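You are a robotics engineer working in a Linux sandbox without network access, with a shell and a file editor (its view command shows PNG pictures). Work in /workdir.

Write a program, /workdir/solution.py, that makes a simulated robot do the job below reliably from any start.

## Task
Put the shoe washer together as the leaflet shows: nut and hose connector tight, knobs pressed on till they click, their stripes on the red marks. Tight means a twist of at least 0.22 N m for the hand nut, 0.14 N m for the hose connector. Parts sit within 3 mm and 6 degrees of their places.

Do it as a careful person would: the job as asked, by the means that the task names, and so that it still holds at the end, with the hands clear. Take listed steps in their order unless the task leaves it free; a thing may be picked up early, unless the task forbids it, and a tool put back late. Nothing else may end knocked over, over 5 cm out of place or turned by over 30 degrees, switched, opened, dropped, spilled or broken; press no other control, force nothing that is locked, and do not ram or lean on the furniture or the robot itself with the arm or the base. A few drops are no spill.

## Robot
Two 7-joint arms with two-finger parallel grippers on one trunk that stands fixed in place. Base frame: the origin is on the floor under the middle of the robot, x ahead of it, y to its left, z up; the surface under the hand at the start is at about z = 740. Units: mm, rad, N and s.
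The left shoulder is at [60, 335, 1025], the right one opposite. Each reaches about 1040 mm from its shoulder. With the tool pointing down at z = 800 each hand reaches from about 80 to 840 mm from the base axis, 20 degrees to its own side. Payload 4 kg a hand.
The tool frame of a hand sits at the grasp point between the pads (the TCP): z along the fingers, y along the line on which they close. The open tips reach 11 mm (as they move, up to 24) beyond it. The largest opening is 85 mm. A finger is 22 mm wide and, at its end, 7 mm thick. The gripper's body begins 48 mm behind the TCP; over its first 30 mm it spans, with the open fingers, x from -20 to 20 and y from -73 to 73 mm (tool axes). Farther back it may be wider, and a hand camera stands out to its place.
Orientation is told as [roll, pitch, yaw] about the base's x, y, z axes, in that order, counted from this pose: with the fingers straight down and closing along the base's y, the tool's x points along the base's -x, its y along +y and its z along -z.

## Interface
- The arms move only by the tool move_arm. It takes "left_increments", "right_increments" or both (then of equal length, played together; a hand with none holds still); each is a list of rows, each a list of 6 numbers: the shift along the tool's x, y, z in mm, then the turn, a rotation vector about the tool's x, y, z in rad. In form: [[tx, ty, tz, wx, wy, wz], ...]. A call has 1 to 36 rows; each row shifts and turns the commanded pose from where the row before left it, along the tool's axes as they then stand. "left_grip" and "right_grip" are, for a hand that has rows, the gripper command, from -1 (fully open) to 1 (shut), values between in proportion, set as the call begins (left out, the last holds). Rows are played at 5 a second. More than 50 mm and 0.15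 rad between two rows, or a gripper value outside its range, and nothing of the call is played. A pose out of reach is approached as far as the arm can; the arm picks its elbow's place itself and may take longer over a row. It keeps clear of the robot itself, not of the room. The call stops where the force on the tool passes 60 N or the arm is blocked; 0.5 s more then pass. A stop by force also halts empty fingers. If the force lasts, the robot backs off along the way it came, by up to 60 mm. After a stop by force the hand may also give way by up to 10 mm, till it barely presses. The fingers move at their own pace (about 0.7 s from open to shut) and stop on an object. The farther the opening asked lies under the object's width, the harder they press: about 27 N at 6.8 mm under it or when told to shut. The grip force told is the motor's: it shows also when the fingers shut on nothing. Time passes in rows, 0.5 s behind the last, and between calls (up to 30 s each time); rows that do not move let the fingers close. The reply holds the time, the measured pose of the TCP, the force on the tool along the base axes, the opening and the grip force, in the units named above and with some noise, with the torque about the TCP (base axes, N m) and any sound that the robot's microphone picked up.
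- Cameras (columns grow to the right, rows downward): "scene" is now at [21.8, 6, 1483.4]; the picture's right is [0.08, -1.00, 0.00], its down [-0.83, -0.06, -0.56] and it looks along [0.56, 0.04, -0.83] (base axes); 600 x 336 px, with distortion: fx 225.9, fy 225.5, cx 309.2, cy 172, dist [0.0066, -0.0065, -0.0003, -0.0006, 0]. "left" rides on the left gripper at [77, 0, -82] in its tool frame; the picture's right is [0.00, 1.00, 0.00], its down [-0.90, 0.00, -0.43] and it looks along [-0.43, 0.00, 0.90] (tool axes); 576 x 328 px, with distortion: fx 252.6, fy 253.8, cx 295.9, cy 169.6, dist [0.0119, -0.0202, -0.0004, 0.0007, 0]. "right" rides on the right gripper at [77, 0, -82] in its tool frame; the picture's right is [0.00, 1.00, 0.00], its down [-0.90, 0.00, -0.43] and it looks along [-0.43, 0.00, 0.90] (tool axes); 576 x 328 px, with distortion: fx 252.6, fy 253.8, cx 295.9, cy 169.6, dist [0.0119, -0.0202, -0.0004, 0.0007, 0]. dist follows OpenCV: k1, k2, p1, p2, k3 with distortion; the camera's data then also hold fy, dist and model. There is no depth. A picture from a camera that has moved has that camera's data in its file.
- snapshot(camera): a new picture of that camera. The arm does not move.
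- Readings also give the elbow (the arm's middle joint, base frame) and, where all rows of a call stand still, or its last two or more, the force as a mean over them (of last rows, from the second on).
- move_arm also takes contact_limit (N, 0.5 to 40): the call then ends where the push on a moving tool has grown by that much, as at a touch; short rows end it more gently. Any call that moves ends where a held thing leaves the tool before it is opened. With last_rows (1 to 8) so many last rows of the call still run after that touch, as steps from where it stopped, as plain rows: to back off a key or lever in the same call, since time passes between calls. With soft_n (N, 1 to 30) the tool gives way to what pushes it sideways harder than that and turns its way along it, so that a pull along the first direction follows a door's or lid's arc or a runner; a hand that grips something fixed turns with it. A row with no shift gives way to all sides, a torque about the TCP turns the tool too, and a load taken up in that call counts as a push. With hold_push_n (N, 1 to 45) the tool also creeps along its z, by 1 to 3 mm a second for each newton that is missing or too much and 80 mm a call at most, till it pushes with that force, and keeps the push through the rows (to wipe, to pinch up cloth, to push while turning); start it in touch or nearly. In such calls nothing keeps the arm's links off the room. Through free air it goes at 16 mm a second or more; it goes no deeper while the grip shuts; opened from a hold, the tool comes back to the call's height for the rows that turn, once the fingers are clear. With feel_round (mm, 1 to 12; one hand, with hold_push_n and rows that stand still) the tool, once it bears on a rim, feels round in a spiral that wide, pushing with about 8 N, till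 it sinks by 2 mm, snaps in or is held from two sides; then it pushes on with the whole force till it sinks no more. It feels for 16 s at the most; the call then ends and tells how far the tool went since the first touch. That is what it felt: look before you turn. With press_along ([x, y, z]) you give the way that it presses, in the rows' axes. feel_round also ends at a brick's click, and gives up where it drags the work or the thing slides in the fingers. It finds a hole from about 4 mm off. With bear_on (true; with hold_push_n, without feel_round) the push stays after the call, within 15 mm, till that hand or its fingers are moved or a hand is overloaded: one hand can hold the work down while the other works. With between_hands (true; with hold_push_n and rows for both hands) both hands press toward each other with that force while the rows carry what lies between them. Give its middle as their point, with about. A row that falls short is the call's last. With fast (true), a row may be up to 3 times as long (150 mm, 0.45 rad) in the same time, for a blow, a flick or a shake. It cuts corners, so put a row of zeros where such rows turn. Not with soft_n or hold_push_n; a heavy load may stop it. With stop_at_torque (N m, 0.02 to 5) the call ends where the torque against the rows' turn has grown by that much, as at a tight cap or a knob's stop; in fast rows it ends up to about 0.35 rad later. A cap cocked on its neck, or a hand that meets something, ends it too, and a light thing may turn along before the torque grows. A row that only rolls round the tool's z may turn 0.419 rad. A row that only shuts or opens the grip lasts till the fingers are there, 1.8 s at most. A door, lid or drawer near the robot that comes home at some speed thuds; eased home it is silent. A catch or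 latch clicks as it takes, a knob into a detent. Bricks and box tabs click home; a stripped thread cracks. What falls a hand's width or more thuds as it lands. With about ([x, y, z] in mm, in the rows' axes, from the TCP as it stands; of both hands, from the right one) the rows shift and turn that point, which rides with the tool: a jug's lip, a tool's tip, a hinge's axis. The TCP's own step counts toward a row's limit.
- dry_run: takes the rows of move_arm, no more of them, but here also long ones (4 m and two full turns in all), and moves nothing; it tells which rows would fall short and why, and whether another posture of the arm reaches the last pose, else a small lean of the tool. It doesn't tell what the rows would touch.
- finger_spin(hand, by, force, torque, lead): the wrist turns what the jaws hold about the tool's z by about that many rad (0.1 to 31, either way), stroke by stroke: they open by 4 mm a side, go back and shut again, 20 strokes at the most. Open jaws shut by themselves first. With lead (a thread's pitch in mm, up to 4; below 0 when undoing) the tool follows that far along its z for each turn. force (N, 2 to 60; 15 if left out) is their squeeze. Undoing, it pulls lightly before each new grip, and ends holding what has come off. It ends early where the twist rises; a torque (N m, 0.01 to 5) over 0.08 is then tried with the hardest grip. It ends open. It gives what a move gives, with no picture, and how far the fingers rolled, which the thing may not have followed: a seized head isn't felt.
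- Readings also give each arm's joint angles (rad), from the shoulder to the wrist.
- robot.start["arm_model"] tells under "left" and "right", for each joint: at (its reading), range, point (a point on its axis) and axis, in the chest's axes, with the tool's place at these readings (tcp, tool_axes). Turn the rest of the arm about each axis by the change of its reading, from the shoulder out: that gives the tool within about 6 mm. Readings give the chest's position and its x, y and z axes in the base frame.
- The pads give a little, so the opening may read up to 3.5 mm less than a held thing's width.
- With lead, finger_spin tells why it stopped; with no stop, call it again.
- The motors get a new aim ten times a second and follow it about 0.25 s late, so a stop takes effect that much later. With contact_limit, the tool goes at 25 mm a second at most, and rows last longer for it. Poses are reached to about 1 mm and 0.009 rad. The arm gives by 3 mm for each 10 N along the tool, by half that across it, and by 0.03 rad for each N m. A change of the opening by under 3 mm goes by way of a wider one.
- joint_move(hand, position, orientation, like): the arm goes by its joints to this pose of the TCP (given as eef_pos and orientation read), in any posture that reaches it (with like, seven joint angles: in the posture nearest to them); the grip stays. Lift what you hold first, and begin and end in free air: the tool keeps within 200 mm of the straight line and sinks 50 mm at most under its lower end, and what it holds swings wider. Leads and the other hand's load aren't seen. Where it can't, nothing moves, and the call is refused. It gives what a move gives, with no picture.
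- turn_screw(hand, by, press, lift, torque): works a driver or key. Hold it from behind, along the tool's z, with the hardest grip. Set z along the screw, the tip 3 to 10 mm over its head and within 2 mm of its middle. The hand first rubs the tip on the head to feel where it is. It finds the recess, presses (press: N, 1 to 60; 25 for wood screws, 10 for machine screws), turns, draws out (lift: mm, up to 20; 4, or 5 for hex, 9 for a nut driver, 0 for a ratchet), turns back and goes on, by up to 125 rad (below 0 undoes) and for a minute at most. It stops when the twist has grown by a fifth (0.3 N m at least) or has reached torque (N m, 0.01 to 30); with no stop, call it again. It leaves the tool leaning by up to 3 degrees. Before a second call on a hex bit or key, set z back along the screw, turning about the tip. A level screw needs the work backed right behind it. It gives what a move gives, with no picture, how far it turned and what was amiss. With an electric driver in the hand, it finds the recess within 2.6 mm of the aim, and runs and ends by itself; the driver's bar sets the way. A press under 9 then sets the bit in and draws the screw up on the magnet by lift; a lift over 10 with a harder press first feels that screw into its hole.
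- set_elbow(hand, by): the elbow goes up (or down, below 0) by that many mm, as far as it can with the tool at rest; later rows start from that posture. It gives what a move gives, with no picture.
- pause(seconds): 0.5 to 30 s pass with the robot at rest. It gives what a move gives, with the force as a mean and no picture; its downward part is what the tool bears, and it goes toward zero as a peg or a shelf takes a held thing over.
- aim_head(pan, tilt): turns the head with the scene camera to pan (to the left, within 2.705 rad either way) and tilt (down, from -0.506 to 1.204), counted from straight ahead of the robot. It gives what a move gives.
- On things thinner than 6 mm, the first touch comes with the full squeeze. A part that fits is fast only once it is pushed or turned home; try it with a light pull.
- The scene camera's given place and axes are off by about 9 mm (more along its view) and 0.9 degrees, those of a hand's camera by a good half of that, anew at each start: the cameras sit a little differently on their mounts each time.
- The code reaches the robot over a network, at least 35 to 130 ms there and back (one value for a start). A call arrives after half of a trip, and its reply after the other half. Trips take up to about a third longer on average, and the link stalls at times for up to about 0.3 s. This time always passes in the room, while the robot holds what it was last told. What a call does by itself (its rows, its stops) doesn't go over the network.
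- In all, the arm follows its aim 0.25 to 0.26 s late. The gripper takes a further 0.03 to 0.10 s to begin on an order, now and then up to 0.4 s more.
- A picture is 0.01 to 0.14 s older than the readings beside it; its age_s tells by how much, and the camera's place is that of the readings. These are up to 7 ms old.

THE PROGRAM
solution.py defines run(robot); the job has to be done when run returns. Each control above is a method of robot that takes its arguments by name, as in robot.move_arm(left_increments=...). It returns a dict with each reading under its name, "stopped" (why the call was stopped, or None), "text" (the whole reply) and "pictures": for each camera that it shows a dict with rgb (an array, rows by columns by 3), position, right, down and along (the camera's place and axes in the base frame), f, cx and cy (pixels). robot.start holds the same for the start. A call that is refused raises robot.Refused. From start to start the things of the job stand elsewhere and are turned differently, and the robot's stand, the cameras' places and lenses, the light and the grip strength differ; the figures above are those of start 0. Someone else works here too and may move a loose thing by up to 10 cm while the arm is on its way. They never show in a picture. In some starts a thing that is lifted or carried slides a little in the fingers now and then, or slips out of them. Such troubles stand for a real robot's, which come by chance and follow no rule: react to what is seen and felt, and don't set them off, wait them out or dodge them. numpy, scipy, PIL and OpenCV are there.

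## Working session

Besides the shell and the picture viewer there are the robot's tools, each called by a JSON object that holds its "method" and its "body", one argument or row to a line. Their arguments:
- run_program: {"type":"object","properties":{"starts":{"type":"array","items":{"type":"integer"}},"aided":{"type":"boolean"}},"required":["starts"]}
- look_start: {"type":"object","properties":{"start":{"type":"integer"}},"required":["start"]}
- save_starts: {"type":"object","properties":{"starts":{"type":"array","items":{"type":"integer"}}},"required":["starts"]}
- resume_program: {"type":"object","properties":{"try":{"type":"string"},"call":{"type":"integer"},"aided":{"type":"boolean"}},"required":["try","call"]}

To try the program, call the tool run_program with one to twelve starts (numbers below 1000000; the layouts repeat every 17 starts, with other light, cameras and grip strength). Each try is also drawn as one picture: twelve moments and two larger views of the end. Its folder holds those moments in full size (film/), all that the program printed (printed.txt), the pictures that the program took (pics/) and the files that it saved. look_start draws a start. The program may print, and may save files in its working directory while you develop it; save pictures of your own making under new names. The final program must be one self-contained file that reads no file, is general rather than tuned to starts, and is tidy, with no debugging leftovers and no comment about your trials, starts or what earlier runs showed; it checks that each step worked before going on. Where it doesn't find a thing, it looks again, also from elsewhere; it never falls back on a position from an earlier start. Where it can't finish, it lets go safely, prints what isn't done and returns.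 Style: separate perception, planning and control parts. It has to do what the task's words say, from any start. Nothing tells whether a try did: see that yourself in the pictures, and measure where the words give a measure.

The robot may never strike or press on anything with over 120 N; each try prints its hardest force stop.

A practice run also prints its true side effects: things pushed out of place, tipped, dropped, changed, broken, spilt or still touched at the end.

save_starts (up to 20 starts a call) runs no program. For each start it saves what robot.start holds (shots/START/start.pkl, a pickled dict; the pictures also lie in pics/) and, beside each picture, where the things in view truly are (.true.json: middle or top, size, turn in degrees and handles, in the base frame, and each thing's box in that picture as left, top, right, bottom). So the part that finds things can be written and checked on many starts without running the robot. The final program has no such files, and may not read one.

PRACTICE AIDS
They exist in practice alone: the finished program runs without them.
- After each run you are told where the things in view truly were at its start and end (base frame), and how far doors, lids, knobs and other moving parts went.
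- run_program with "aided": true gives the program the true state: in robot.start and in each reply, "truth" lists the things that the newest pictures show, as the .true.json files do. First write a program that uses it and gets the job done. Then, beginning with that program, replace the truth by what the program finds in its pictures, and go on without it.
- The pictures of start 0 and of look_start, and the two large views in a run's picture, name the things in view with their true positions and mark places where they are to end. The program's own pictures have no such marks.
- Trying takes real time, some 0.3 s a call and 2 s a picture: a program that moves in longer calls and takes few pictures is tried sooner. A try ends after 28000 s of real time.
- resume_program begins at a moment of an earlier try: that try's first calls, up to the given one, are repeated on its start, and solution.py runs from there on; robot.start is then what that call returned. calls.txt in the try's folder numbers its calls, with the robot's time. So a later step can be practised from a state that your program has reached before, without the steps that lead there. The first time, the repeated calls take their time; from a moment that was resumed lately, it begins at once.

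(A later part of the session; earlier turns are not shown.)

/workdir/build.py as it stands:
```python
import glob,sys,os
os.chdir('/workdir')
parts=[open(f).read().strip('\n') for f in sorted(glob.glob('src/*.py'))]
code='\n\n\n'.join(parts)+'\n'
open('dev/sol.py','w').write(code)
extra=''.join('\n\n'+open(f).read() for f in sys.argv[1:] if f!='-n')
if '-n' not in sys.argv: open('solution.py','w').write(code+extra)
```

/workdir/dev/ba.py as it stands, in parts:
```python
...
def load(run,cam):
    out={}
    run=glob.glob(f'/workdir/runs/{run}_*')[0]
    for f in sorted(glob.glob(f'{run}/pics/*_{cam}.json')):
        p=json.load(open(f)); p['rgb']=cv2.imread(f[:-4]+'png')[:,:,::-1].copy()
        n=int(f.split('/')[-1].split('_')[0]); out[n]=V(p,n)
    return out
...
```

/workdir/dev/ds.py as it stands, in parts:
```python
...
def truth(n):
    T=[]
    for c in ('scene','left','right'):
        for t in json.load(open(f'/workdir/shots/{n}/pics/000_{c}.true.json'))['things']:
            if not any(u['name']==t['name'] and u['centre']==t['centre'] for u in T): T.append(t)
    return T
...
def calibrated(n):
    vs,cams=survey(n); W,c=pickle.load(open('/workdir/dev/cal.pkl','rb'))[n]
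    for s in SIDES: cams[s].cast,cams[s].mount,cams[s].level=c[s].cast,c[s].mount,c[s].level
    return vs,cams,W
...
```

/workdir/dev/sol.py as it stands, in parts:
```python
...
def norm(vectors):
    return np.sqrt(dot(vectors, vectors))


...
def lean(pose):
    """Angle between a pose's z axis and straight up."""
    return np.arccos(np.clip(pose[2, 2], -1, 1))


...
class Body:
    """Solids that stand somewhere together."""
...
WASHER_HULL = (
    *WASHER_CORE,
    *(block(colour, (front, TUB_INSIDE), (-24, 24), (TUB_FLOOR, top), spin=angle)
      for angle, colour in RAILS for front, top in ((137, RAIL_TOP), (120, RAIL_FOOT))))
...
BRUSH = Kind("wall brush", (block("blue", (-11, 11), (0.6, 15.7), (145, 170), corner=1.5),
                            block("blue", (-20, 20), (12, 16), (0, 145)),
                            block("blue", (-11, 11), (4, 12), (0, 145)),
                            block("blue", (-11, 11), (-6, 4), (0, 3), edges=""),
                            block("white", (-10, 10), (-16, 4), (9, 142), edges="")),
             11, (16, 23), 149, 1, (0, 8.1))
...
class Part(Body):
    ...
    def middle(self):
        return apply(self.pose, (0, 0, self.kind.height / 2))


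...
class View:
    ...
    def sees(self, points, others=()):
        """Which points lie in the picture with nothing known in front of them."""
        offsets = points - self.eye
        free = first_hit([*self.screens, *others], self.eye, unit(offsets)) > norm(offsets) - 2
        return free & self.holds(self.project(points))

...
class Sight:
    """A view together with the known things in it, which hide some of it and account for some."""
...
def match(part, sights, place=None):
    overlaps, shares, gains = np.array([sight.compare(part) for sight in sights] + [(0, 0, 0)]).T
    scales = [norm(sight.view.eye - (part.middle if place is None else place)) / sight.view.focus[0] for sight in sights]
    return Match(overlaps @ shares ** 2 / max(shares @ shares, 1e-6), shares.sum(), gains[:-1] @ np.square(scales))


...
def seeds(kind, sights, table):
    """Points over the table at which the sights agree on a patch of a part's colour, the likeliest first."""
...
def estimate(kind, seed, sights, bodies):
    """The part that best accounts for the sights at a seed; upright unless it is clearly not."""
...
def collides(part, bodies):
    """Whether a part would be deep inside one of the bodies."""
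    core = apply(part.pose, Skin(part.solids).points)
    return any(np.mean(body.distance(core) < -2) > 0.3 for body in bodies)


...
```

```bash
cd /workdir; cat src/40_finding.py
```

```text
# ======================================================================================
# Perception: finding things
# ======================================================================================

CHANCE = np.random.default_rng(0)
# Colours that a surface of another colour may be taken for.
LOOKS_LIKE = {"white": ("grey", "black"), "grey": ("white",), "black": ("white", "grey"), "mesh": ("white", "grey"),
              "casing": ("white", "grey", "black", "blue", "print"), "steel": ("white", "grey", "black"),
              "wall": ("white", "grey", "black", "print"), "wood": ("orange", "brass", "grey"),
              "orange": ("brass", "wood"), "yellow": ("brass",), "red": ("pink",), "blue": ("black",),
              "print": (*HUES, "white", "grey", "black", "table"), "finger": (*HUES, "white", "grey", "black", "table")}


class Sight:
    """A view together with the known things in it, which hide some of it and account for some."""

    def __init__(self, view, bodies=()):
        self.view, self.rays = view, view.rays(view.grid)
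        self.depth = np.full(view.grid.shape[:2], 1e5, np.float32)
        self.known, self._gains = {}, {}
        for body in (*view.screens, *bodies):
            self.add(body)

    def add(self, body):
        depth, index, _ = (part.reshape(*self.depth.shape, -1) for part in body.cast(self.view.eye, self.rays))
        index = np.where(depth < self.depth[..., None], index, -1)[..., 0]
        self.depth, self._gains = np.minimum(self.depth, depth[..., 0], dtype=np.float32), {}
        colours = np.array([solid.colour for solid in body.solids] + [""])[index]
        for colour in set(colours[index >= 0]):
            covered = index >= 0 if isinstance(body, Part) else colours == colour
            for alike in (colour, *LOOKS_LIKE.get(colour, ())):
                self.known[alike] = self.known.get(alike, False) | ndimage.binary_dilation(covered)

    def at(self, table, pixels):
        """Entries of a table over the view's grid at pixels."""
        cells = np.clip(pixels // 3, 0, np.array(table.shape[::-1]) - 1).astype(int)
        return table[cells[..., 1], cells[..., 0]]

    def gain(self, colour):
        """Up to 1 where the picture has a colour, down to -1 where not, 0 where known things account for it."""
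        if colour not in self._gains:
            gain = 2 * self.view.evidence(colour) - 1
            if colour in self.known:
                known = self.known[colour].repeat(3, 0).repeat(3, 1)[:len(gain), :gain.shape[1]]
                gain[:len(known), :known.shape[1]][known] = 0
            self._gains[colour] = gain
        return self._gains[colour]

    def votes(self, colour, points):
        """The gain at each point of a table of points; 0 where it can't be seen."""
        local = apply(inverse(self.view.pose), points).astype(np.float32)
        pixels = self.view.pixels(local)
        gains = cv2.remap(self.gain(colour), pixels[..., 0], pixels[..., 1], cv2.INTER_LINEAR)
        return gains * (self.at(self.depth, pixels) > norm(local) - 8)

    def patches(self, kind):
        """Rays to the patches of about a part's size and colour that nothing known accounts for."""
        shape = self.depth.shape[::-1]
        gain = cv2.resize(np.maximum(self.gain(kind.colour), 0), shape, interpolation=cv2.INTER_AREA)
        width = 0.6 * kind.patch * self.view.focus[0] / 3 / (self.view.eye[2] - TABLE_HEIGHT)
        contrast = cv2.GaussianBlur(gain, (0, 0), width) - cv2.GaussianBlur(gain, (0, 0), 2.5 * width)
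        peaks = (contrast == ndimage.maximum_filter(contrast, int(3 * width) | 3)) & (contrast > 0.1)
        return self.rays[peaks.ravel()], self.depth[peaks]

    def compare(self, part):
        """A part's outline against the patch of its colour: overlap, share in sight and area gained."""
        view, colour = self.view, part.kind.colour
        distance = norm(part.middle - view.eye)
        corners, margin = view.project(part.corners()), 7 * view.focus[0] / distance
        low, high = corners.min(0) - margin, corners.max(0) + margin
        if np.any(high < 0) or np.any(low > view.size) or np.any(high - low > 1500):
            return 0.0, 0.0, 0.0
        stride = max(1.0, np.sqrt(np.prod(high - low) / 4000))
        pixels = np.stack(np.meshgrid(*(np.arange(*ends, stride) for ends in zip(low, high))), -1)
        depth, index = (table.reshape(pixels.shape[:2]) for table in part.cast(view.eye, view.rays(pixels))[:2])
        own = np.array([solid.colour == colour for solid in part.solids] + [False])[index]
        halo = (ndimage.distance_transform_edt(index < 0) * stride < margin) & (index < 0)
        free = view.holds(pixels) & (self.at(self.depth, pixels) > np.minimum(depth, distance) - 8)
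        shown = free & (sample(self.gain(colour), pixels) != 0)
        found = sample(view.evidence(colour), pixels).clip(0, 1)
        joint = shown[own].sum() + (found * np.where(shown, 1, 0.3 * free))[halo].sum()
        return (found[own & shown].sum() / max(joint, 1), shown[own].sum() / max(own.sum(), 1),
                (2 * found - 1)[own & shown].sum() * stride ** 2)


@dataclass
class Match:
    overlap: float      # of a part's outline and the patch of its colour, from 0 to 1
    views: float        # how many full views of it the sights add up to
    gain: float         # rises with each pixel that the pose accounts for, to compare poses by


def match(part, sights, place=None):
    overlaps, shares, gains = np.array([sight.compare(part) for sight in sights] + [(0, 0, 0)]).T
    scales = [norm(sight.view.eye - (part.middle if place is None else place)) / sight.view.focus[0] for sight in sights]
    return Match(overlaps @ shares ** 2 / max(shares @ shares, 1e-6), shares.sum(), gains[:-1] @ np.square(scales))


@lru_cache
class Skin:
    """Points all over a shape, by which many poses of it are weighed against pictures at once."""

    def __init__(self, solids, count=330):
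        body, corners = Body(solids, np.eye(4)), corners_of(solids)
        self.middle, size = (corners.min(0) + corners.max(0)) / 2, np.ptp(corners, axis=0)
        steps = np.arange(120) + 0.5
        height = 1 - steps / 60
        self.outlooks = np.c_[np.sqrt(1 - height ** 2)[:, None] * np.c_[np.cos(2.4 * steps), np.sin(2.4 * steps)], height]
        eyes = self.middle + self.outlooks * max(600, 1.5 * norm(size))
        found = []
        for eye in eyes[::3]:
            rays = unit(self.middle + size * CHANCE.uniform(-0.5, 0.5, (250, 3)) - eye)
            depth, index, normals = body.cast(eye, rays)
            found.append(np.c_[eye + rays * np.where(index < 0, 0, depth)[:, None], normals, index][index >= 0])
        found = CHANCE.permutation(np.vstack(found))
        found = found[np.isin([solids[int(index)].colour for index in found[:, 6]], TELLING)]
        for spacing in norm(size) * 0.02 * 1.1 ** np.arange(30):
            cells = np.c_[found[:, :3] // spacing, np.round(found[:, 3:6] * 0.71)]
            chosen = found[np.unique(cells, axis=0, return_index=True)[1]]
            if len(chosen) <= count:
                break
        self.points, self.normals = chosen[:, :3], chosen[:, 3:6]
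        self.colours = np.array([solids[int(index)].colour for index in chosen[:, 6]])
        self.shown = np.array([body.cast(eye, unit(self.points - eye))[0] > norm(self.points - eye) - 1 for eye in eyes])
        self.worth = np.where(self.colours == self.colours[np.argmin(chosen[:, 6])], 4, 2) / len(chosen)

    def scores(self, poses, sights, place):
        """Each pose's silhouette, summed over the sights' gains; `place` is where the poses are about."""
        points = self.points @ poses[:, :3, :3].transpose(0, 2, 1) + poses[:, None, :3, 3]
        total = np.zeros(len(poses))
        for sight in sights:
            eyes = np.einsum("nji,nj->ni", poses[:, :3, :3], sight.view.eye - poses[:, :3, 3])
            offsets = eyes - self.middle
            facing = np.maximum(eyes @ self.normals.T - dot(self.points, self.normals), 0)
            shown = self.shown[np.argmax(offsets @ self.outlooks.T, axis=1)] * facing * self.worth
            for colour in set(self.colours):
                own = self.colours == colour
                total += (dot(sight.votes(colour, points[:, own]), shown[:, own])
                          * norm(place - sight.view.eye) ** 2 / norm(offsets) ** 3)
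        return total


def jostled(poses, spreads, middle):
    """Poses shifted and turned at random, in their own axes and about a point of theirs."""
    steps = CHANCE.normal(size=(len(poses), 6)) * spreads
    moves = np.tile(np.eye(4), (len(poses), 1, 1))
    moves[:, :3, :3] = Rotation.from_rotvec(steps[:, 3:]).as_matrix()
    moves[:, :3, 3] = steps[:, :3] + middle - moves[:, :3, :3] @ middle
    return poses @ moves


def climb(rate, poses, spreads, middle, chains=16, rounds=9):
    """Improves the best rated poses by trial, dropping the laggards; gives three, the best first."""
    ratings = rate(poses)
    for number in range(rounds):
        best = np.argsort(-ratings)[:max(3, int(chains * 0.72 ** number))]
        poses, ratings, brood = poses[best], ratings[best], max(5, 60 // len(best))
        young = jostled(poses.repeat(brood, 0), np.multiply(spreads, 0.75 ** number), middle)
        poses = np.concatenate([poses[:, None], young.reshape(len(best), brood, 4, 4)], 1)
        ratings = np.c_[ratings, rate(young).reshape(len(best), brood)]
        poses, ratings = poses[np.arange(len(best)), ratings.argmax(1)], ratings.max(1)
    return poses[np.argsort(-ratings)], np.sort(ratings)[::-1]


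def scattered(pose, xs, ys, headings):
    return np.array([pose @ shift(x, y) @ turn(z=angle) for x, y, angle in itertools.product(xs, ys, headings)])


def locate(solids, sights, poses, spread, attitude=np.eye(4)):
    """The level pose, at or near one of `poses`, at which a large thing suits the sights best."""
    skin, place = Skin(solids), poses[:, :3, 3].mean(0)
    spreads = (spread, spread, 0, 0, 0, spread / norm(skin.points - skin.middle).max())
    poses, ratings = climb(lambda tried: skin.scores(tried @ attitude, sights, place), poses, spreads, np.zeros(3), 10, 10)
    return poses[0], ratings[0]


def seeds(kind, sights, table):
    """Points over the table at which the sights agree on a patch of a part's colour, the likeliest first."""
    rises = np.r_[min(kind.height, 30) / 2, np.arange(20, 200, 6)]
    lines = []
    for sight in sights:
        rays, depths = sight.patches(kind)
        rays, depths = rays[rays[:, 2] < -0.3], depths[rays[:, 2] < -0.3]
        depths = np.minimum(depths, (TABLE_HEIGHT - sight.view.eye[2]) / rays[:, 2])
        lines += list(sight.view.eye + rays[:, None] * (depths[:, None] + rises / rays[:, 2:])[..., None])
    if not lines:
        return []
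    lines = np.array(lines)
    around = [np.zeros(3)] + [apply(turn(z=angle), (0.7 * kind.patch, 0, 0)) for angle in np.arange(6) * np.pi / 3]
    votes = sum(sight.votes(kind.colour, lines + offset) + 0.5 * abs(sight.votes(kind.colour, lines + offset))
                for sight in sights for offset in around) / len(around)
    votes = np.where(table.distance(lines * (1, 1, 0) + TABLE_HEIGHT * UP) < 60, votes - rises / 400, -1)
    points, votes = lines[np.arange(len(lines)), votes.argmax(1)], votes.max(1)
    return [points[number] for number in np.argsort(-votes) if votes[number] > 0.15]


def rough_poses(kind, seed, sights, ground):
    """Likely poses of a part at a seed: upright on the ground, and lying or leaning."""
    skin, corners = Skin(kind.solids), corners_of(kind.solids)
    eye = min((sight.view.eye for sight in sights), key=lambda place: norm(place - seed))

    def heights(poses):
        return (poses[:, 2, :3] @ corners.T).min(1) + poses[:, 2, 3] - ground

    def guesses(leans):
        angles = np.c_[CHANCE.uniform(0, 2 * np.pi, len(leans)), leans, CHANCE.uniform(0, 2 * np.pi, len(leans))]
        poses = np.tile(np.eye(4), (len(leans), 1, 1))
        poses[:, :3, :3] = Rotation.from_euler("ZYZ", angles).as_matrix()
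        poses[:, 2, 3] -= heights(poses)
        offsets = poses[:, :3, 2] * CHANCE.uniform(0, kind.height, (len(leans), 1))
        along = (poses[:, 2, 3] + offsets[:, 2] - seed[2]) / (eye[2] - seed[2]) * CHANCE.integers(0, 2, len(leans))
        poses[:, :2, 3] = (seed + along[:, None] * (eye - seed) - offsets + CHANCE.normal(0, 4, offsets.shape))[:, :2]
        return poses

    def rate(poses):
        above = heights(poses)
        return skin.scores(poses, sights, seed) * (1 - 0.004 * above.clip(0, 25) + 0.03 * above.clip(-25, 0))

    if not kind.is_long:
        return [climb(rate, guesses(np.zeros(60)), (4, 4, 0, 0, 0, 0.4), skin.middle, 4, 7)[0][0],
                climb(rate, guesses(np.full(100, np.pi / 2)), (4, 4, 4, 0.2, 0.2, 0.4), skin.middle, 8, 7)[0][0]]
    found = []
    for leans, spreads in ((np.zeros(100), (3, 3, 5, 0, 0, 0.4)),
                           (CHANCE.choice([0.3, 0.6, 0.9, 1.2, 1.4] + [np.pi / 2] * 4, 500), (4, 4, 12, 0.1, 0.1, 0.4))):
        found.append((*(best[0] for best in climb(rate, guesses(leans), spreads, skin.middle, 12, 7)), spreads))
    poses = []
    for pose, rating, spreads in found:
        if rating >= 0.85 * max(other[1] for other in found):
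            # The outline tells little of the roll round the long axis, or of which end is which.
            pivot, ends = shift(*skin.middle), (0, np.pi) if lean(pose) > 0.9 else (0,)
            variants = np.array([pose @ pivot @ turn(y=end) @ turn(z=roll) @ inverse(pivot)
                                 for end in ends for roll in np.arange(10) * np.pi / 5])
            poses += list(climb(rate, variants, np.multiply(spreads, 0.6), skin.middle, 20)[0])
    return poses


def refine(part, views, others=(), reaches=(4, 2, 1.5)):
    """Fits a part's edges; one that stands upright stays so, and on the table if it is there."""
    if lean(part.pose) > 0.01:
        return fit_edges(views, part, (4, 4, 4, 0.1, 0.1, 0.1), reaches, others, frame(part.middle))
    on_table = abs(part.pose[2, 3] - TABLE_HEIGHT) < 5
    start = raised(part.pose, TABLE_HEIGHT - part.pose[2, 3]) if on_table else part.pose
    return fit_edges(views, Part(part.kind, start), (4, 4, 0.01 if on_table else 4, 1e-5, 1e-5, 0.2), reaches, others)


def estimate(kind, seed, sights, bodies):
    """The part that best accounts for the sights at a seed; upright unless it is clearly not."""
    ground = seed[2] + 5 - first_hit(bodies, seed + 5 * UP, -UP[None])[0]
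    best, rating = None, -np.inf
    for pose in rough_poses(kind, seed, sights, ground if ground > TABLE_HEIGHT + 45 else TABLE_HEIGHT):
        fit = refine(Part(kind, pose), [sight.view for sight in sights], bodies)
        gain = match(Part(kind, fit.pose), sights, seed).gain * (1 + 0.5 * fit.share) * (1.12 if lean(pose) < 0.01 else 1)
        if gain > rating:
            best, rating = Part(kind, fit.pose), gain
    return best


def collides(part, bodies):
    """Whether a part would be deep inside one of the bodies."""
    core = apply(part.pose, Skin(part.solids).points)
    return any(np.mean(body.distance(core) < -2) > 0.3 for body in bodies)


def find(kind, sights, table, bodies, wanted):
    """Up to `wanted` parts of a kind; each is added to the sights and to `bodies` as it is found."""
    found, doubtful, tried = [], [], []

    def accept(part):
        found.append(part); part.m=match(part,sights) #DEBUG
        bodies.append(part)
        for sight in sights:
            sight.add(part)

    for seed in seeds(kind, sights, table):
        if len(found) == wanted or len(tried) > 3 * wanted + 6:
            break
        if any(norm(seed - other) < 20 for other in tried) or any(part.distance(seed) < 12 for part in found):
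            continue
        near = [sight for sight in sights if sight.view.sees(seed[None], bodies)[0]]
        near = sorted(near, key=lambda sight: norm(sight.view.eye - seed))[:7]
        if sum(sight.votes(kind.colour, seed[None, None])[0, 0] != 0 for sight in near) == 0:
            continue
        tried.append(seed)
        part = estimate(kind, seed, near, bodies)
        if part is None or collides(part, bodies):
            continue
        agreement = match(part, near)
        if agreement.overlap > 0.62 and agreement.views > min(1.2, 0.6 * len(sights)):
            accept(part)
        elif agreement.overlap > 0.4 and agreement.views > 0.3:
            doubtful.append((agreement.overlap * min(agreement.views, 2), part))
    for _, part in sorted(doubtful, key=lambda pair: -pair[0]):
        agreement = match(part, sights)
        if len(found) < wanted and agreement.overlap > 0.4 and agreement.views > 0.3:
            accept(part)
    return found


LEVEL = (1, 1, 0.002, 1e-5, 1e-5, 0.006)    # spreads, for each mm, of a thing that stands on the table


def locate_washer(views, near=None):
    """The washer's rough pose, anywhere before the robot or near a known place, and its rating."""
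    if near is None:
        poses = scattered(shift(z=TABLE_HEIGHT), range(300, 750, 45), range(-270, 271, 45), np.arange(12) * np.pi / 6)
    else:
        poses = scattered(near, (-70, -35, 0, 35, 70), (-70, -35, 0, 35, 70), np.arange(24) * np.pi / 12)
    sights = [Sight(view) for view in views]
    pose = locate(WASHER_HULL, sights, poses, 18)[0]
    return max((locate(WASHER_HULL, sights, np.array([pose @ turn(z=angle)]), 10) for angle in (0, np.pi)),
               key=lambda found: found[1])


def calibrate(views, washer):
    """Learns how a camera sits from its views of the washer, and fits the washer's pose."""
    camera, tries = views[0].camera, []
    for depth in (0, -10, 10, -20, 20):
        camera.mount = shift(z=depth)
        fit = fit_edges(views, Body(WASHER, washer), np.multiply(LEVEL, 8), (12, 8, 5, 3, 2, 1.5), cameras=[camera], spacing=5)
        tries.append((fit, camera.mount))
        if fit.share > 0.9:
            break
    fit, camera.mount = max(tries, key=lambda done: done[0].share)
    return fit_edges(views, Body(WASHER, fit.pose), np.multiply(LEVEL, 3), (2, 1.5), cameras=[camera])


def find_furniture(sights, washer):
    """The table, and the wall, the leaflet and the racks, which are added to the sights."""
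    level = frame(washer[:3, 3])
    table = Body(TABLE, locate(TABLE, sights, scattered(level, range(-100, 251, 50), range(-250, 251, 50), (0,)), 25)[0])
    table.pose = fit_edges([sight.view for sight in sights], table, np.multiply(LEVEL, 10), (12, 6, 3),
                           [Body(WASHER_HULL, washer)], spacing=12).pose
    furniture = []

    def add(*bodies):
        for body in bodies:
            furniture.append(body)
            for sight in sights:
                sight.add(body)

    add(Body(WALL, table.pose))
    poses = scattered(table.pose, range(-50, 200, 40), range(-400, 401, 50), (-0.3, 0, 0.3))
    stand = locate(SHEET, sights, poses, 20, SHEET_ON_STAND)[0]
    sheet = fit_edges([sight.view for sight in sights], Body(SHEET, stand @ SHEET_ON_STAND), np.multiply(LEVEL, 10),
                      (12, 8, 4, 3), [Body(WASHER_HULL, washer)], frame(stand[:3, 3]), spacing=8).pose
    add(Body(SHEET, sheet), Body(STAND, sheet @ inverse(SHEET_ON_STAND)))
    for side in (1, -1):
        poses = scattered(table.pose, range(-200, 201, 50), side * np.arange(0, 570, 25), (-0.3, 0, 0.3))
        add(Body(RACK, locate(RACK, sights, poses, 12)[0]))
    return table, furniture
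```

```bash
cd /workdir; cat src/50_paths.py src/70_hand.py
```

```text
# ======================================================================================
# Planning: reach, room and paths
# ======================================================================================

CRUISE = 195.0          # across the table the hand and its load keep this far above it
ROOMY = 30.0            # more room than this is not told apart


def eased(distance, angle, pace=30.0):
    """Shares of a move, one for each row, that start and end gently."""
    count = int(np.ceil(max(distance / pace, angle / 0.09))) + 1
    even = np.arange(1, count + 1) / count
    return even * even * (3 - 2 * even)


def line(start, end, pace=30.0):
    """Poses along the straight way, without the start."""
    return np.array([blend(start, end, share) for share in eased(*gap(start, end), pace)])


def downward(spin=0.0, tilt=0.0):
    """The tool pointing down, tilted toward its camera's side and then turned about the upright."""
    return turn(z=spin) @ turn(y=np.pi + tilt)


class Arm:
    """An arm's reach, worked out for the posture with the elbow up."""

    def __init__(self, side, start):
        model = start["arm_model"][side]
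        points = np.array(model["point"])
        self.side, self.sign = side, 1 if side == "left" else -1
        self.shoulder = start["chest position"] + points[1] @ np.array(start["chest axes"])
        self.upper, self.fore = norm(points[3] - points[1]), norm(points[5] - points[3])
        self.hand = norm(model["tcp"] - points[5])
        self.rest = shift(*self.shoulder + (250, 210 * self.sign, 130)) @ downward(np.pi, 0.2)

    def joints(self, positions, directions):
        """Wrist, elbow and the wrist's hinge for places and directions of the tool."""
        wrist = positions - self.hand * directions
        span, toward = norm(wrist - self.shoulder)[..., None], unit(wrist - self.shoulder)
        along = (self.upper ** 2 - self.fore ** 2 + span ** 2) / (2 * span)
        out = np.sqrt(np.maximum(self.upper ** 2 - along ** 2, 0))
        elbow = self.shoulder + along * toward + out * unit(UP - toward * toward[..., 2:])
        return wrist, elbow, unit(np.cross(wrist - elbow, directions))

    def roll(self, poses):
        """The last joint's angle."""
        hinge = self.joints(poses[..., :3, 3], poses[..., :3, 2])[2]
        return np.arctan2(-dot(hinge, poses[..., :3, 0]), -dot(hinge, poses[..., :3, 1]))

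    def strain(self, poses):
        """0 for poses well within reach, rising to 1 at its bounds."""
        wrist, elbow, _ = self.joints(poses[..., :3, 3], poses[..., :3, 2])
        span = norm(wrist - self.shoulder)
        bend = np.arccos(np.clip(dot(unit(wrist - elbow), poses[..., :3, 2]), -1, 1))
        stretch = self.upper + self.fore - 14
        return np.max([np.zeros_like(span), 1 + (span - stretch) / 45, 1 + (275 - span) / 45,
                       1 + (bend - 1.95) / 0.15, 1 + (0.3 - bend) / 0.2, 1 + (abs(self.roll(poses)) - 2.8) / 0.4,
                       1 + (150 - norm((wrist - self.shoulder)[..., :2])) / 60], axis=0)

    def arc(self, start, end, pace=30.0):
        """Poses along a straight way on which the last joint turns evenly, so never past its ends."""
        rolls = self.roll(start), self.roll(end)
        angle = abs(rolls[1] - rolls[0]) + norm(end[:3, 2] - start[:3, 2])
        while True:
            shares = np.r_[0, eased(gap(start, end)[0], angle, pace)][:, None]
            positions = start[:3, 3] + shares * (end[:3, 3] - start[:3, 3])
            z = unit(start[:3, 2] + shares * (end[:3, 2] - start[:3, 2]))
            hinge, roll = self.joints(positions, z)[2], rolls[0] + shares * (rolls[1] - rolls[0])
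            y = -np.cos(roll) * hinge - np.sin(roll) * np.cross(z, hinge)
            poses = np.tile(np.eye(4), (len(shares), 1, 1))
            poses[:, :3] = np.stack([np.cross(y, z), y, z, positions], -1)
            turns = np.arccos(np.clip((np.sum(poses[1:, :3, :3] * poses[:-1, :3, :3], (1, 2)) - 1) / 2, -1, 1))
            if turns.max() < 0.14 or angle > 15:
                return poses[1:]
            angle = max(angle, 0.09 * len(turns)) * 1.25


class Room:
    """What a hand has to keep clear of, and the ways that it has."""

    def __init__(self, arm, table, bodies, opening, load=None):
        self.arm, self.table, self.bodies = arm, table, bodies
        self.spheres = hand_spheres(round(opening))
        if load is not None:
            self.spheres = np.vstack([self.spheres, np.c_[apply(load.pose, load.kind.spheres[:, :3]),
                                                          load.kind.spheres[:, 3]]])

    def _balls(self, poses):
        wrist, elbow, _ = self.arm.joints(poses[:, :3, 3], poses[:, :3, 2])
        forearm = wrist[:, None] + np.linspace(0.2, 1, 5)[:, None] * (elbow - wrist)[:, None]
        middles = np.einsum("nij,kj->nki", poses[:, :3, :3], self.spheres[:, :3]) + poses[:, None, :3, 3]
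        return np.concatenate([middles, forearm], 1), np.r_[self.spheres[:, 3], 55, 60, 65, 70, 75]

    def heights(self, poses):
        """How far the lowest point of the hand and its load is above the table."""
        middles, radii = self._balls(np.reshape(poses, (-1, 4, 4)))
        return (middles[..., 2] - radii).min(1) - self.table

    def clearance(self, poses, table_bonus=10.0):
        """The room round the hand at each pose; the table is known so well that less will do."""
        poses = np.asarray(poses)
        middles, radii = self._balls(poses.reshape(-1, 4, 4))
        radii = np.broadcast_to(radii, middles.shape[:2])
        room = np.minimum(middles[..., 2] - radii - self.table + table_bonus, ROOMY)
        for body in self.bodies:
            low, high = body.bounds
            near = np.all(abs(middles - (low + high) / 2) < (high - low) / 2 + radii[..., None] + ROOMY, axis=-1)
            if near.any():
                room[near] = np.minimum(room[near], body.distance(middles[near]) - radii[near])
        return room.min(1).reshape(poses.shape[:-2])

    def allows(self, poses, room, strain=1.0):
        return self.arm.strain(poses).max() <= strain and bool(np.all(self.clearance(poses) >= room))

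    def _climbs(self, pose, height):
        """Ways from a pose up to a height: straight, slanting toward the shoulder, or along the tool."""
        rise = height - self.heights(pose)[0]
        strain = max(1.0, self.arm.strain(pose) + 0.1)
        room = min(self.clearance(pose) - 1.5, 12)
        inward = unit((self.arm.shoulder - pose[:3, 3]) * (1, 1, 0))
        if rise <= 0:
            yield pose, np.zeros((0, 4, 4))
            return
        backward = -pose[:3, 2] * (1, 1, 0) / max(-pose[2, 2], 0.5)
        slants = [0 * inward, 0.35 * inward, backward, 0.8 * inward, -0.4 * inward]
        slants += [0.5 * apply(turn(z=angle), inward) for angle in (1.0, -1.0, 2.0, -2.0)]
        for slant, tilt in sorted(itertools.product(slants, (0, 0.3, 0.55)), key=lambda way: norm(way[0]) + 1.5 * way[1]):
            top = frame(pose[:3, 3] + rise * (UP + slant), (turn(*np.cross(UP, inward) * tilt) @ pose)[:3, :3])
            top = raised(top, height - self.heights(top)[0])
            if self.arm.strain(top) <= 1:
                way = line(pose, top, 22)
                if self.allows(way, np.minimum(room + norm(way[:, :3, 3] - pose[:3, 3]) / 25, 12), strain):
                    yield top, way

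    def routes(self, start, end):
        """Ways from one pose to another, the plainest first; each is a table of poses."""
        strain = max(1.0, self.arm.strain(start) + 0.1, self.arm.strain(end) + 0.1)
        lowest = min(self.heights([start, end]))
        if lowest >= CRUISE or norm((end - start)[:2, 3]) < 90:
            way = self.arm.arc(start, end)
            room = min(self.clearance([start, end]).min() - 1.5, 15)
            if self.allows(way, room, strain) and self.heights(way).min() > min(lowest, CRUISE) - 12:
                yield way
        for height in (CRUISE, TUB_TOP + 16, TUB_TOP + 45, TUB_TOP + 80, TUB_TOP + 120):
            ups = list(itertools.islice(self._climbs(start, height), 3))
            downs = list(itertools.islice(self._climbs(end, height), 3)) if ups else []
            for (first, up), (last, down) in itertools.product(ups, downs):
                room = min(self.clearance([first, last]).min() - 1.5, 18)
                for across in self._crossings(first, last):
                    if self.allows(across, room, strain) and self.heights(across).min() > CRUISE - 25:
                        yield np.concatenate([up, across, down[-2::-1], end[None]])
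                        break

    def _crossings(self, first, last):
        direct = self.arm.arc(first, last)
        yield direct
        middle = direct[len(direct) // 2]
        outward = unit((middle[:3, 3] - self.arm.shoulder) * (1, 1, 0))
        for out, up in ((0, 40), (-100, 20), (100, 20), (-180, 60)):
            via = shift(*out * outward + up * UP) @ middle
            yield np.concatenate([self.arm.arc(first, via), self.arm.arc(via, last)])


def viewpoints(room, target, distance, current, wish=UP, roll=None, earlier=()):
    """Tool poses from which the camera sees a point, the best first.

    `wish` is the direction to look from, `roll` the last joint's angle to prefer, and `earlier` are
    places that it has been seen from and that the new one is to differ from.
    """
    directions = [UP] + [apply(turn(z=spin) @ turn(y=tilt), UP) for tilt in (0.25, 0.5, 0.8)
                         for spin in np.arange(12) * np.pi / 6]
    poses, costs = [], []
    for direction, reach in itertools.product(directions, (distance, distance * 1.35)):
        if first_hit(room.bodies, target + direction * reach, -direction[None])[0] < reach - 25:
            continue
        likeness = sum(ramp(norm(direction - unit(place - target)), 0.6, 0.1) for place in earlier)
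        for spin in np.arange(12) * np.pi / 6:
            camera = shift(*target + direction * reach) @ swing(UP, direction) @ downward(spin)
            poses.append(camera @ inverse(CAMERA_ON_TOOL))
            costs.append(2 * norm(direction - wish) + 2 * likeness + 2 * (reach / distance - 1))
    if not poses:
        return []
    poses, arm = np.array(poses), room.arm
    strain, rolls = arm.strain(poses), arm.roll(poses)
    costs += 0.5 * strain + 0.5 * (1 + poses[:, 2, 2]) + norm(poses[:, :3, 3] - current[:3, 3]) / 600
    costs += 0.12 * abs(rolls - arm.roll(current)) if roll is None else 0.6 * abs(rolls - roll)
    poses = poses[np.argsort(costs)][strain[np.argsort(costs)] < 0.9]
    return poses[room.clearance(poses) >= 20] if len(poses) else []
# ======================================================================================
# Control: a hand
# ======================================================================================

class Setback(Exception):
    """Something didn't go as planned; the step is to be tried anew."""


class Dropped(Setback):
    """The part is no longer between the fingers."""


class Hand:
    """Moves one hand and keeps its readings."""

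    def __init__(self, robot, side):
        self.robot, self.side, self.arm = robot, side, Arm(side, robot.start)
        self.camera, self.load = Camera(), None
        self._read(robot.start)
        self.aim = self.pose

    def _read(self, reply):
        def reading(name):
            return np.array(reply[f"{self.side}_{name}"], float)

        self.pose = frame(reading("eef_pos"), Rotation.from_euler("xyz", reading("orientation")).as_matrix()) @ downward()
        self.force = reading("mean force" if f"{self.side}_mean force" in reply else "ft_force")
        self.torque, self.opening = reading("wrist_torque"), float(reading("opening"))
        self.squeeze, self.heard = float(reading("grasp_force")), str(reply.get("heard") or "")

    def _rows(self, poses):
        return [step_between(before, after).tolist() for before, after in zip([self.aim, *poses], poses)]

    def can_follow(self, poses):
        """Asks the robot whether the arm, as it stands, gets along a way."""
        stride = int(np.ceil(len(poses) / 36))
        try:
            reply = self.robot.dry_run(**{f"{self.side}_increments": self._rows(poses[::-1][::stride][::-1])})
        except self.robot.Refused:
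            return False
        return "fall short" not in reply["text"]

    def follow(self, poses, still=0, opening=None, touching=False, **limits):
        """Goes through poses, a row each; True if a limit on force or torque ended it early."""
        poses = [*poses]
        poses += [poses[-1] if poses else self.aim] * still
        if opening is not None:
            limits[f"{self.side}_grip"] = float(np.clip(1 - 2 * opening / FULL_OPENING, -1, 1))
        for first in range(0, len(poses), 36):
            chunk = poses[first:first + 36]
            reply = self.robot.move_arm(**{f"{self.side}_increments": self._rows(chunk)}, **limits)
            self._read(reply)
            stop, short = reply["stopped"] or "", any("out of reach" in name for name in reply)
            self.aim = self.pose if stop or short else chunk[-1]
            if self.load is not None and ("left the tool" in stop or self.opening < min(self.load.kind.widths) / 2):
                raise Dropped(f"the {self.load.kind.name} left the fingers")
            if stop and "asked" in stop:
                return True
            if stop or short and gap(self.pose, chunk[-1])[0] > 4:
                raise Setback(stop or "a pose was out of reach")
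        if not touching and norm(self.force) < 3:
            self.aim = blend(self.aim, self.pose, 0.5)
        return False

    def go(self, pose, pace=30.0, **options):
        return self.follow(line(self.aim, pose, pace), **options)

    def settle(self, pose, point=(0, 0, 0), within=0.5):
        """Goes to a pose, and corrects till a point in the tool's frame is where it should be."""
        for _ in range(4):
            self.go(pose, still=1)
            if norm((apply(self.pose, point) - apply(pose, point))[:2]) < within:
                break

    def grip(self, opening):
        self.follow([], still=1, opening=opening, touching=True)

    def look(self):
        picture = self.robot.snapshot(camera=self.side)["pictures"][self.side]
        screens = [Body(finger_solids(round(self.opening)), self.pose)]
        return View(picture, self.camera, screens)
```

```bash
cd /workdir/dev; cat ds.py p2.py p3.py; cat s1.py
```

```text
from dv import *
import re
def sdir(n): return glob.glob(f'/workdir/runs/01[01]_start{n}')[0]
def survey(n):
    cams={c:Camera() for c in ('left','right','scene')}; log=pickle.load(open(sdir(n)+'/log.pkl','rb')); out=[]
    fs=[f for f in sorted(glob.glob(sdir(n)+'/pics/*.json')) if '/000_' not in f and 'true' not in f]
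    for f,(tag,side,pose,opening,told) in zip(fs,log):
        p=json.load(open(f)); p['rgb']=cv2.imread(f[:-4]+'png')[:,:,::-1].copy()
        v=View(p,cams[side],pose,[Body(finger_solids(round(opening)),pose)]); v.name=f'{len(out)}{side[0]}'; v.side=side; v.tag=tag; v.tool=pose; out.append(v)
    return out,cams
def truth(n):
    T=[]
    for c in ('scene','left','right'):
        for t in json.load(open(f'/workdir/shots/{n}/pics/000_{c}.true.json'))['things']:
            if not any(u['name']==t['name'] and u['centre']==t['centre'] for u in T): T.append(t)
    return T
def washer_truth(n):
    T=[t for t in truth(n) if t['name']=='shoe washer'][0]; a=deg(T['yaw']+90)
    return frame((T['centre'][0]-31.5*np.cos(a),T['centre'][1]-31.5*np.sin(a),740))@turn(z=a)
def show(vs,s=1,cols=3,gain=1.2): grid([overlay(v,[],'all',s,gain) for v in vs],cols)
np.set_printoptions(precision=2,suppress=True,linewidth=200)
def calibrated(n):
    vs,cams=survey(n); W,c=pickle.load(open('/workdir/dev/cal.pkl','rb'))[n]
    for s in SIDES: cams[s].cast,cams[s].mount,cams[s].level=c[s].cast,c[s].mount,c[s].level
    return vs,cams,W
def mosaic(vs,W,z=740,res=1.5,rx=(-330,560),ry=(-750,800),others=()):
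    c=W[:3,3]; X,Y=np.meshgrid(np.arange(rx[1],rx[0],-res),np.arange(ry[1],ry[0],-res),indexing='ij'); P=np.stack([X+c[0],Y+c[1],X*0+z],-1)
    best=np.full(X.shape,1e9); im=np.zeros(X.shape+(3,),np.float32)
    for v in vs:
        px=v.project(P); d=norm((P-v.eye)[...,:2]); ok=v.holds(px)&~((px[...,1]>215)&(abs(px[...,0]-296)>85))&(d<best)
        im[ok]=sample(v.rgb,px)[ok]; best[ok]=d[ok]
    im=np.clip(255*(np.maximum(im[...,::-1],0)/255)**(1/1.3),0,255).astype(np.uint8).copy()
    T=lambda p:(int(round((ry[1]-(p[1]-c[1]))/res)),int(round((rx[1]-(p[0]-c[0]))/res)))
    for x in range(-300,rx[1],100):
        for y in range(-700,ry[1],100): cv2.circle(im,T(c+(x,y,0)),1,(255,0,255),-1)
        cv2.putText(im,str(x),T(c+(x,ry[1],0)),0,.4,(0,255,255))
    for y in range(-700,ry[1],100): cv2.putText(im,str(y),T(c+(rx[0]+5,y+15,0)),0,.4,(0,255,255))
    return im,T
def starts(n,cams):
    st=pickle.load(open(f'/workdir/shots/{n}/start.pkl','rb'))
    class R: start=st
    out=[]
    for s in SIDES:
        h=Hand(R,s); out.append(View(st['pictures'][s],cams[s],h.pose,[Body(finger_solids(85),h.pose)]))
    return out
def evid(v,colours,s=1):
    pal={'white':(255,255,255),'grey':(128,128,128),'black':(255,0,255),'blue':(255,80,0),'green':(0,255,0),'table':(0,70,0),'pale':(255,255,0),'red':(0,0,255),'pink':(160,120,255),'wood':(0,80,160),'orange':(0,140,255),'yellow':(0,255,255),'brass':(0,200,200)}
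    im=np.zeros(v.rgb.shape,np.float32)
    for c in colours: e=v.evidence(c)[...,None]; im=im*(1-e)+e*np.array(pal[c])
    return cv2.resize(im.astype(np.uint8),None,fx=s,fy=s)
NAMES={'spindle spacer':'spacer'}
def truths(n):
    txt=open(sdir(n)+'/printed.txt').read(); T=truth(n); return T
ORDER=((BRUSH,6),(FILTER,2),(RINGS['black'],1),(RINGS['orange'],1),(RINGS['yellow'],1),(DISC,1),(NUT,1),(CUP,1),(CONNECTOR,1),(KNOB,2),(SPACER,2))
KINDS={k.name:k for k,_ in ORDER}
def world(n):
    vs,cams,W=calibrated(n); table,F=pickle.load(open('/workdir/dev/fur.pkl','rb'))[n][2:]
    parts=[Part(KINDS[k],p) for k,p in pickle.load(open('/workdir/dev/parts.pkl','rb')).get(n,[])]
    return vs,W,table,F,parts
def crops(vs,c,bodies,r=110,size=300,maxn=8):
    c=np.array(c,float); out=[]
    for v in sorted(vs,key=lambda v:norm(v.eye-c)):
        p=v.project(c)
        if v.holds(p,-10) and len(out)<maxn:
            h=int(r*253/norm(v.eye-c)); x,y=p.astype(int); out.append(overlay(v,bodies,(x-h,y-h,x+h,y+h),size=size,gain=1.4))
    return out
from ds import *
import sys
ims=[];out={}
for n in map(int,sys.argv[1].split(',')) if len(sys.argv)>1 else range(17):
    vs,cams=survey(n); W=washer_truth(n); st=starts(n,cams); t=time.time()
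    for s,v in zip(SIDES,st): cams[s].balance([v])
    P,r=locate_washer(st); tub=[v for v in vs if v.tag=='tub']
    P,r=locate_washer(tub[:3]+st[:1],P); row=[step_between(W,P)[[0,1,5]]*(1,1,57.3),round(r,2),round(time.time()-t,1)]
    for s in SIDES:
        f=calibrate([v for v in tub if v.side==s],P); P=f.pose; row+=[step_between(W,P)[[0,1,5]]*(1,1,57.3),round(f.share,2),step_between(np.eye(4),cams[s].mount)[2].round(1)]
    row+=[round(time.time()-t,1)]
    vs=[v for v in vs if v.tag=='survey']
    for s in SIDES: cams[s].balance([v for v in vs if v.side==s])
    P=max((P,P@turn(z=np.pi)),key=lambda p:Skin(WASHER_HULL).scores(p[None],[Sight(v) for v in vs],P[:3,3]))
    S=[Sight(v,[Body(WASHER_HULL,P)]) for v in vs]; row+=[round(time.time()-t,1)]
    table,fur=find_furniture(S,P)
    print(n,*row,round(time.time()-t,1),*[np.r_[b.pose[:2,3]-W[:2,3],np.degrees(heading(b.pose))].round(0) for b in (table,*fur[2:])])
    out[n]=(P,cams,table,fur)
pickle.dump(out,open('fur.pkl','wb'))
from ds import *
import sys,os
fur=pickle.load(open('fur.pkl','rb')); out=pickle.load(open('parts.pkl','rb')) if os.path.exists('parts.pkl') else {}
for n in map(int,sys.argv[1].split(',')) if len(sys.argv)>1 else range(17):
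    vs,cams,W=calibrated(n); vs=[v for v in vs if v.tag=='survey']; table,F=fur[n][2:]; t=time.time()
    bodies=[Body(WASHER_HULL,W),*F]; S=[Sight(v,bodies) for v in vs]; T=truth(n); row=[]; allp=[]
    for kind,count in ORDER:
        t0=time.time(); ps_=find(kind,S,table,bodies,count); allp+=ps_
        if len(ps_)<count: row.append(f'MISSING {kind.name}')
        for p in ps_:
            S2=[Sight(v,[b for b in bodies if b is not p]) for v in vs if v.sees(p.middle[None])[0]] if 0 else None
            c=[u for u in T if NAMES.get(u['name'],u['name'])==kind.name]
            if c:
                u=min(c,key=lambda u:norm(u['centre']-p.middle)); e=norm(p.middle-u['centre']); dy=wrap(np.degrees(heading(p.pose))-u['yaw'],360/kind.symmetry) if kind.is_long and not u['tilt'] else 0
                dl=np.degrees(lean(p.pose))-u['tilt']
                if p.m.overlap<.62 or p.m.views<1.5 or e>3 or abs(dy)>4 or abs(dl)>3: row.append(f"{kind.name[:8]}@{p.middle.round().astype(int).tolist()} e{e:.1f} y{dy:.0f} l{dl:.0f}/{u['tilt']} m{p.m.overlap:.2f}/{p.m.views:.1f}")
            elif lean(p.pose)>.01 or p.m.overlap<.62: row.append(f'{kind.name} lean {lean(p.pose):.2f} m{p.m.overlap:.2f}')
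    print(n,round(time.time()-t,1),row); out[n]=[(p.kind.name,p.pose) for p in allp]
pickle.dump(out,open('parts.pkl','wb'))
import pickle,time
def run(robot):
    hands={s:Hand(robot,s) for s in SIDES}; log=[]
    ceiling=Body((block('x',(-500,1500),(-1500,1500),(0,290)),),shift(z=740))
    def travel(h,end):
        room=Room(h.arm,740,[ceiling],85)
        for k,way in enumerate(room.routes(h.aim,end)):
            if h.can_follow(way):
                h.follow(way,still=1); return True
            print('dry run says no',h.side,k,end[:3,3].round())
            if k>2: break
        return False
    for h in hands.values(): travel(h,h.arm.rest)
    T=[t for t in robot.start['truth'] if t['name']=='shoe washer'][0]; a=deg(T['yaw']+90); c=np.array([T['centre'][0]-31.5*np.cos(a),T['centre'][1]-31.5*np.sin(a),740])
    def look(h,target,dist,tag,**kw):
        for p in viewpoints(Room(h.arm,740,[ceiling],85) if 0 else R(h),target,dist,h.aim,**kw)[:3]:
            if travel(h,p):
                v=h.look(); log.append((tag,h.side,h.pose,h.opening,v.told)); 
                r=robot.move_arm(**{h.side+'_increments':[[0]*6]}) if 0 else None
                return
        print('no view',target)
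    class R(Room):
        def __init__(s,h): super().__init__(h.arm,740,[],85)
        def clearance(s,p,**k): return s.heights(p).reshape(np.shape(p)[:-2])-290
    for h in hands.values():
        s=h.arm.sign
        for x,y in ((330,620),(560,620),(780,580),(780,340),(560,370),(330,370),(330,120),(560,120),(780,100)):
            look(h,np.array([x,y*s,740.]),450,'survey')
        for roll,az in ((-1.7,0),(0,2.1),(1.7,4.2)):
            look(h,c+(0,0,150),290,'tub',roll=roll,wish=apply(turn(z=az)@turn(y=.4),UP))
        travel(h,h.arm.rest)
    pickle.dump(log,open('log.pkl','wb')); print(len(log))
```

```bash
cd /workdir/dev; cat dv.py | head -60; cat > d1.py <<'EOF'
from ds import *
import sys
fur=pickle.load(open('fur.pkl','rb'))
n=int(sys.argv[1])
vs,cams,W=calibrated(n); vs=[v for v in vs if v.tag=='survey']; table,F=fur[n][2:]
bodies=[Body(WASHER_HULL,W),*F]; S=[Sight(v,bodies) for v in vs]; T=truth(n)
for u in T:
    if u['name'] in('wall brush','knob'): print(u['name'],u['centre'],u['yaw'],u['tilt'])
kind=BRUSH
sd=seeds(kind,S,table); print(len(sd))
tried=[]
for seed in sd[:60]:
    if any(norm(seed-o)<20 for o in tried): continue
    tried.append(seed)
    near = [sight for sight in S if sight.view.sees(seed[None], bodies)[0]]
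    near = sorted(near, key=lambda sight: norm(sight.view.eye - seed))[:7]
    p=estimate(kind,seed,near,bodies); m=match(p,near)
    print(seed.round(),p.middle.round(),round(lean(p.pose),2),collides(p,bodies),round(m.overlap,2),round(m.views,1),round(m.gain))
EOF
python3 ../build.py -n; python3 d1.py 0
```

```text
from sol import *
import glob,json,pickle,time
from zoom import grid
def rundir(run): return glob.glob(f'/workdir/runs/{int(run):03d}_*')[0]
def loadv(run,cams=None):
    cams=cams or {c:Camera() for c in ('left','right','scene')}; out={}
    for f in sorted(glob.glob(f'{rundir(run)}/pics/*.json')):
        if 'true' in f: continue
        p=json.load(open(f)); p['rgb']=cv2.imread(f[:-4]+'png')[:,:,::-1].copy()
        n,c=f.split('/')[-1][:-5].split('_'); n=int(n)
        v=View(p,cams[c],shift(*-np.array({'left':(0.1,0.27,-1.6),'right':(1.14,-0.23,-0.5),'scene':(0,0,0)}[c]))@frame(p['position'],np.array([p[k] for k in ('right','down','along')]).T)@inverse(CAMERA_ON_TOOL)); v.name=f'{n}{c[0]}'; v.side=c; out[n if n else c]=v
    return out,cams
def overlay(v,bodies,box=None,s=3,gain=1.3,others=(),pad=12,spacing=2.0,reach=None,size=None):
    Es=[Edges(v,b,others,spacing) for b in bodies]
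    if box is None:
        px=np.vstack([v.project(b.corners()) for b in bodies]); lo=np.clip(px.min(0)-pad,0,v.size-20).astype(int); hi=np.clip(px.max(0)+pad,lo+10,v.size).astype(int); box=(*lo,*hi)
    if box=='all': box=(0,0,*v.size)
    x0,y0,x1,y1=box
    if size: s=size/max(x1-x0,y1-y0)
    M=np.array([[s,0,(0.5-x0)*s-0.5],[0,s,(0.5-y0)*s-0.5]],float)
    im=cv2.warpAffine(v.rgb[:,:,::-1].copy(),M,(int((x1-x0)*s),int((y1-y0)*s)),flags=cv2.INTER_CUBIC)
    im=np.clip(255*(np.maximum(im,0)/255.)**(1/gain),0,255).astype(np.uint8)
    T=lambda p:tuple(np.round(((np.array(p)-[x0,y0]+0.5)*s-0.5)*16).astype(int).tolist())
    for E in Es:
        if not E.count: continue
        for p,t in zip(E.pixels,E.tangent): cv2.line(im,T(p-t*.4),T(p+t*.4),(255,0,255),1,cv2.LINE_AA,4)
        if reach:
            E.measure(reach)
            for p,w in zip(E.found,E.weight):
                if w>.1: cv2.circle(im,T(p),12,(0,255,255),-1,cv2.LINE_AA,4)
    cv2.putText(im,getattr(v,'name',''),(2,12),0,.45,(0,255,255),1)
    return im
def ps(T): return f'{np.round(T[:3,3],2).tolist()} yaw {np.degrees(heading(T)):.2f} lean {np.degrees(lean(T)):.1f}'
def fitdims(views,make,params,free,pose,spreads,cameras=(),iters=6,others=(),reaches=None,spacing=2.0):
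    """offline: fit shape parameters too (edge points follow the solids' corners)"""
    params=dict(params)
    for it in range(iters):
        solids=make(params)
        reach=(reaches or [3,2,2,2,1.5,1.5,1.5,1.5,1.5])[it]
        pose=fit_edges(views,Body(solids,pose),spreads,(reach,),others=others,cameras=cameras).pose
        if reach>2: continue
        gs=[g for g in (Edges(v,Body(solids,pose),others,spacing) for v in views) if g.count]
        for g in gs: g.measure(reach)
        def dense(sol,eye):
            return [s.edge_points(eye,0.1) for s in sol]
        from scipy.spatial import cKDTree
        D=[]
        for g in gs:
            eye=apply(inverse(pose),g.view.eye); base=dense(solids,eye)
            own=np.concatenate([np.full(len(p),i) for i,(p,_) in enumerate(base)]); P=np.vstack([p for p,_ in base])
            d0,i0=cKDTree(P).query(g.local); dl=[]
            for k in free:
                q=dict(params); q[k]+=0.3; alt=dense(make(q),eye); d=np.zeros_like(g.local)
                for i in np.unique(own[i0]):
                    m=own[i0]==i
                    if len(alt[i][0])==len(base[i][0]) and np.allclose(alt[i][0],base[i][0]): continue
                    _,j=cKDTree(alt[i][0]).query(g.local[m]); dd=alt[i][0][j]-P[i0[m]]; t=alt[i][1][j]; d[m]=(dd-t*dot(dd,t)[:,None])/0.3
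                dl.append(d)
            D.append(np.array(dl))
        pv=frame(pose[:3,3]); nc=6+6*len(cameras)
wall brush [415.0, 527.0, 825.0] 37.0 0
wall brush [325.0, 496.0, 825.0] -11.0 0
wall brush [581.0, 200.0, 825.0] -111.0 0
wall brush [290.0, -410.0, 835.0] -90.0 0
wall brush [366.0, -465.0, 825.0] 172.0 0
wall brush [552.0, -230.0, 825.0] -35.0 0
60Traceback (most recent call last):
  File "/workdir/dev/d1.py", line 17, in <module>
    p=estimate(kind,seed,near,bodies); m=match(p,near)
                                         ~~~~~^^^^^^^^
  File "/workdir/dev/sol.py", line 837, in match
    overlaps, shares, gains = np.array([sight.compare(part) for sight in sights] + [(0, 0, 0)]).T
                                        ~~~~~~~~~~~~~^^^^^^
  File "/workdir/dev/sol.py", line 810, in compare
    view, colour = self.view, part.kind.colour
                              ^^^^^^^^^
AttributeError: 'NoneType' object has no attribute 'kind'
```

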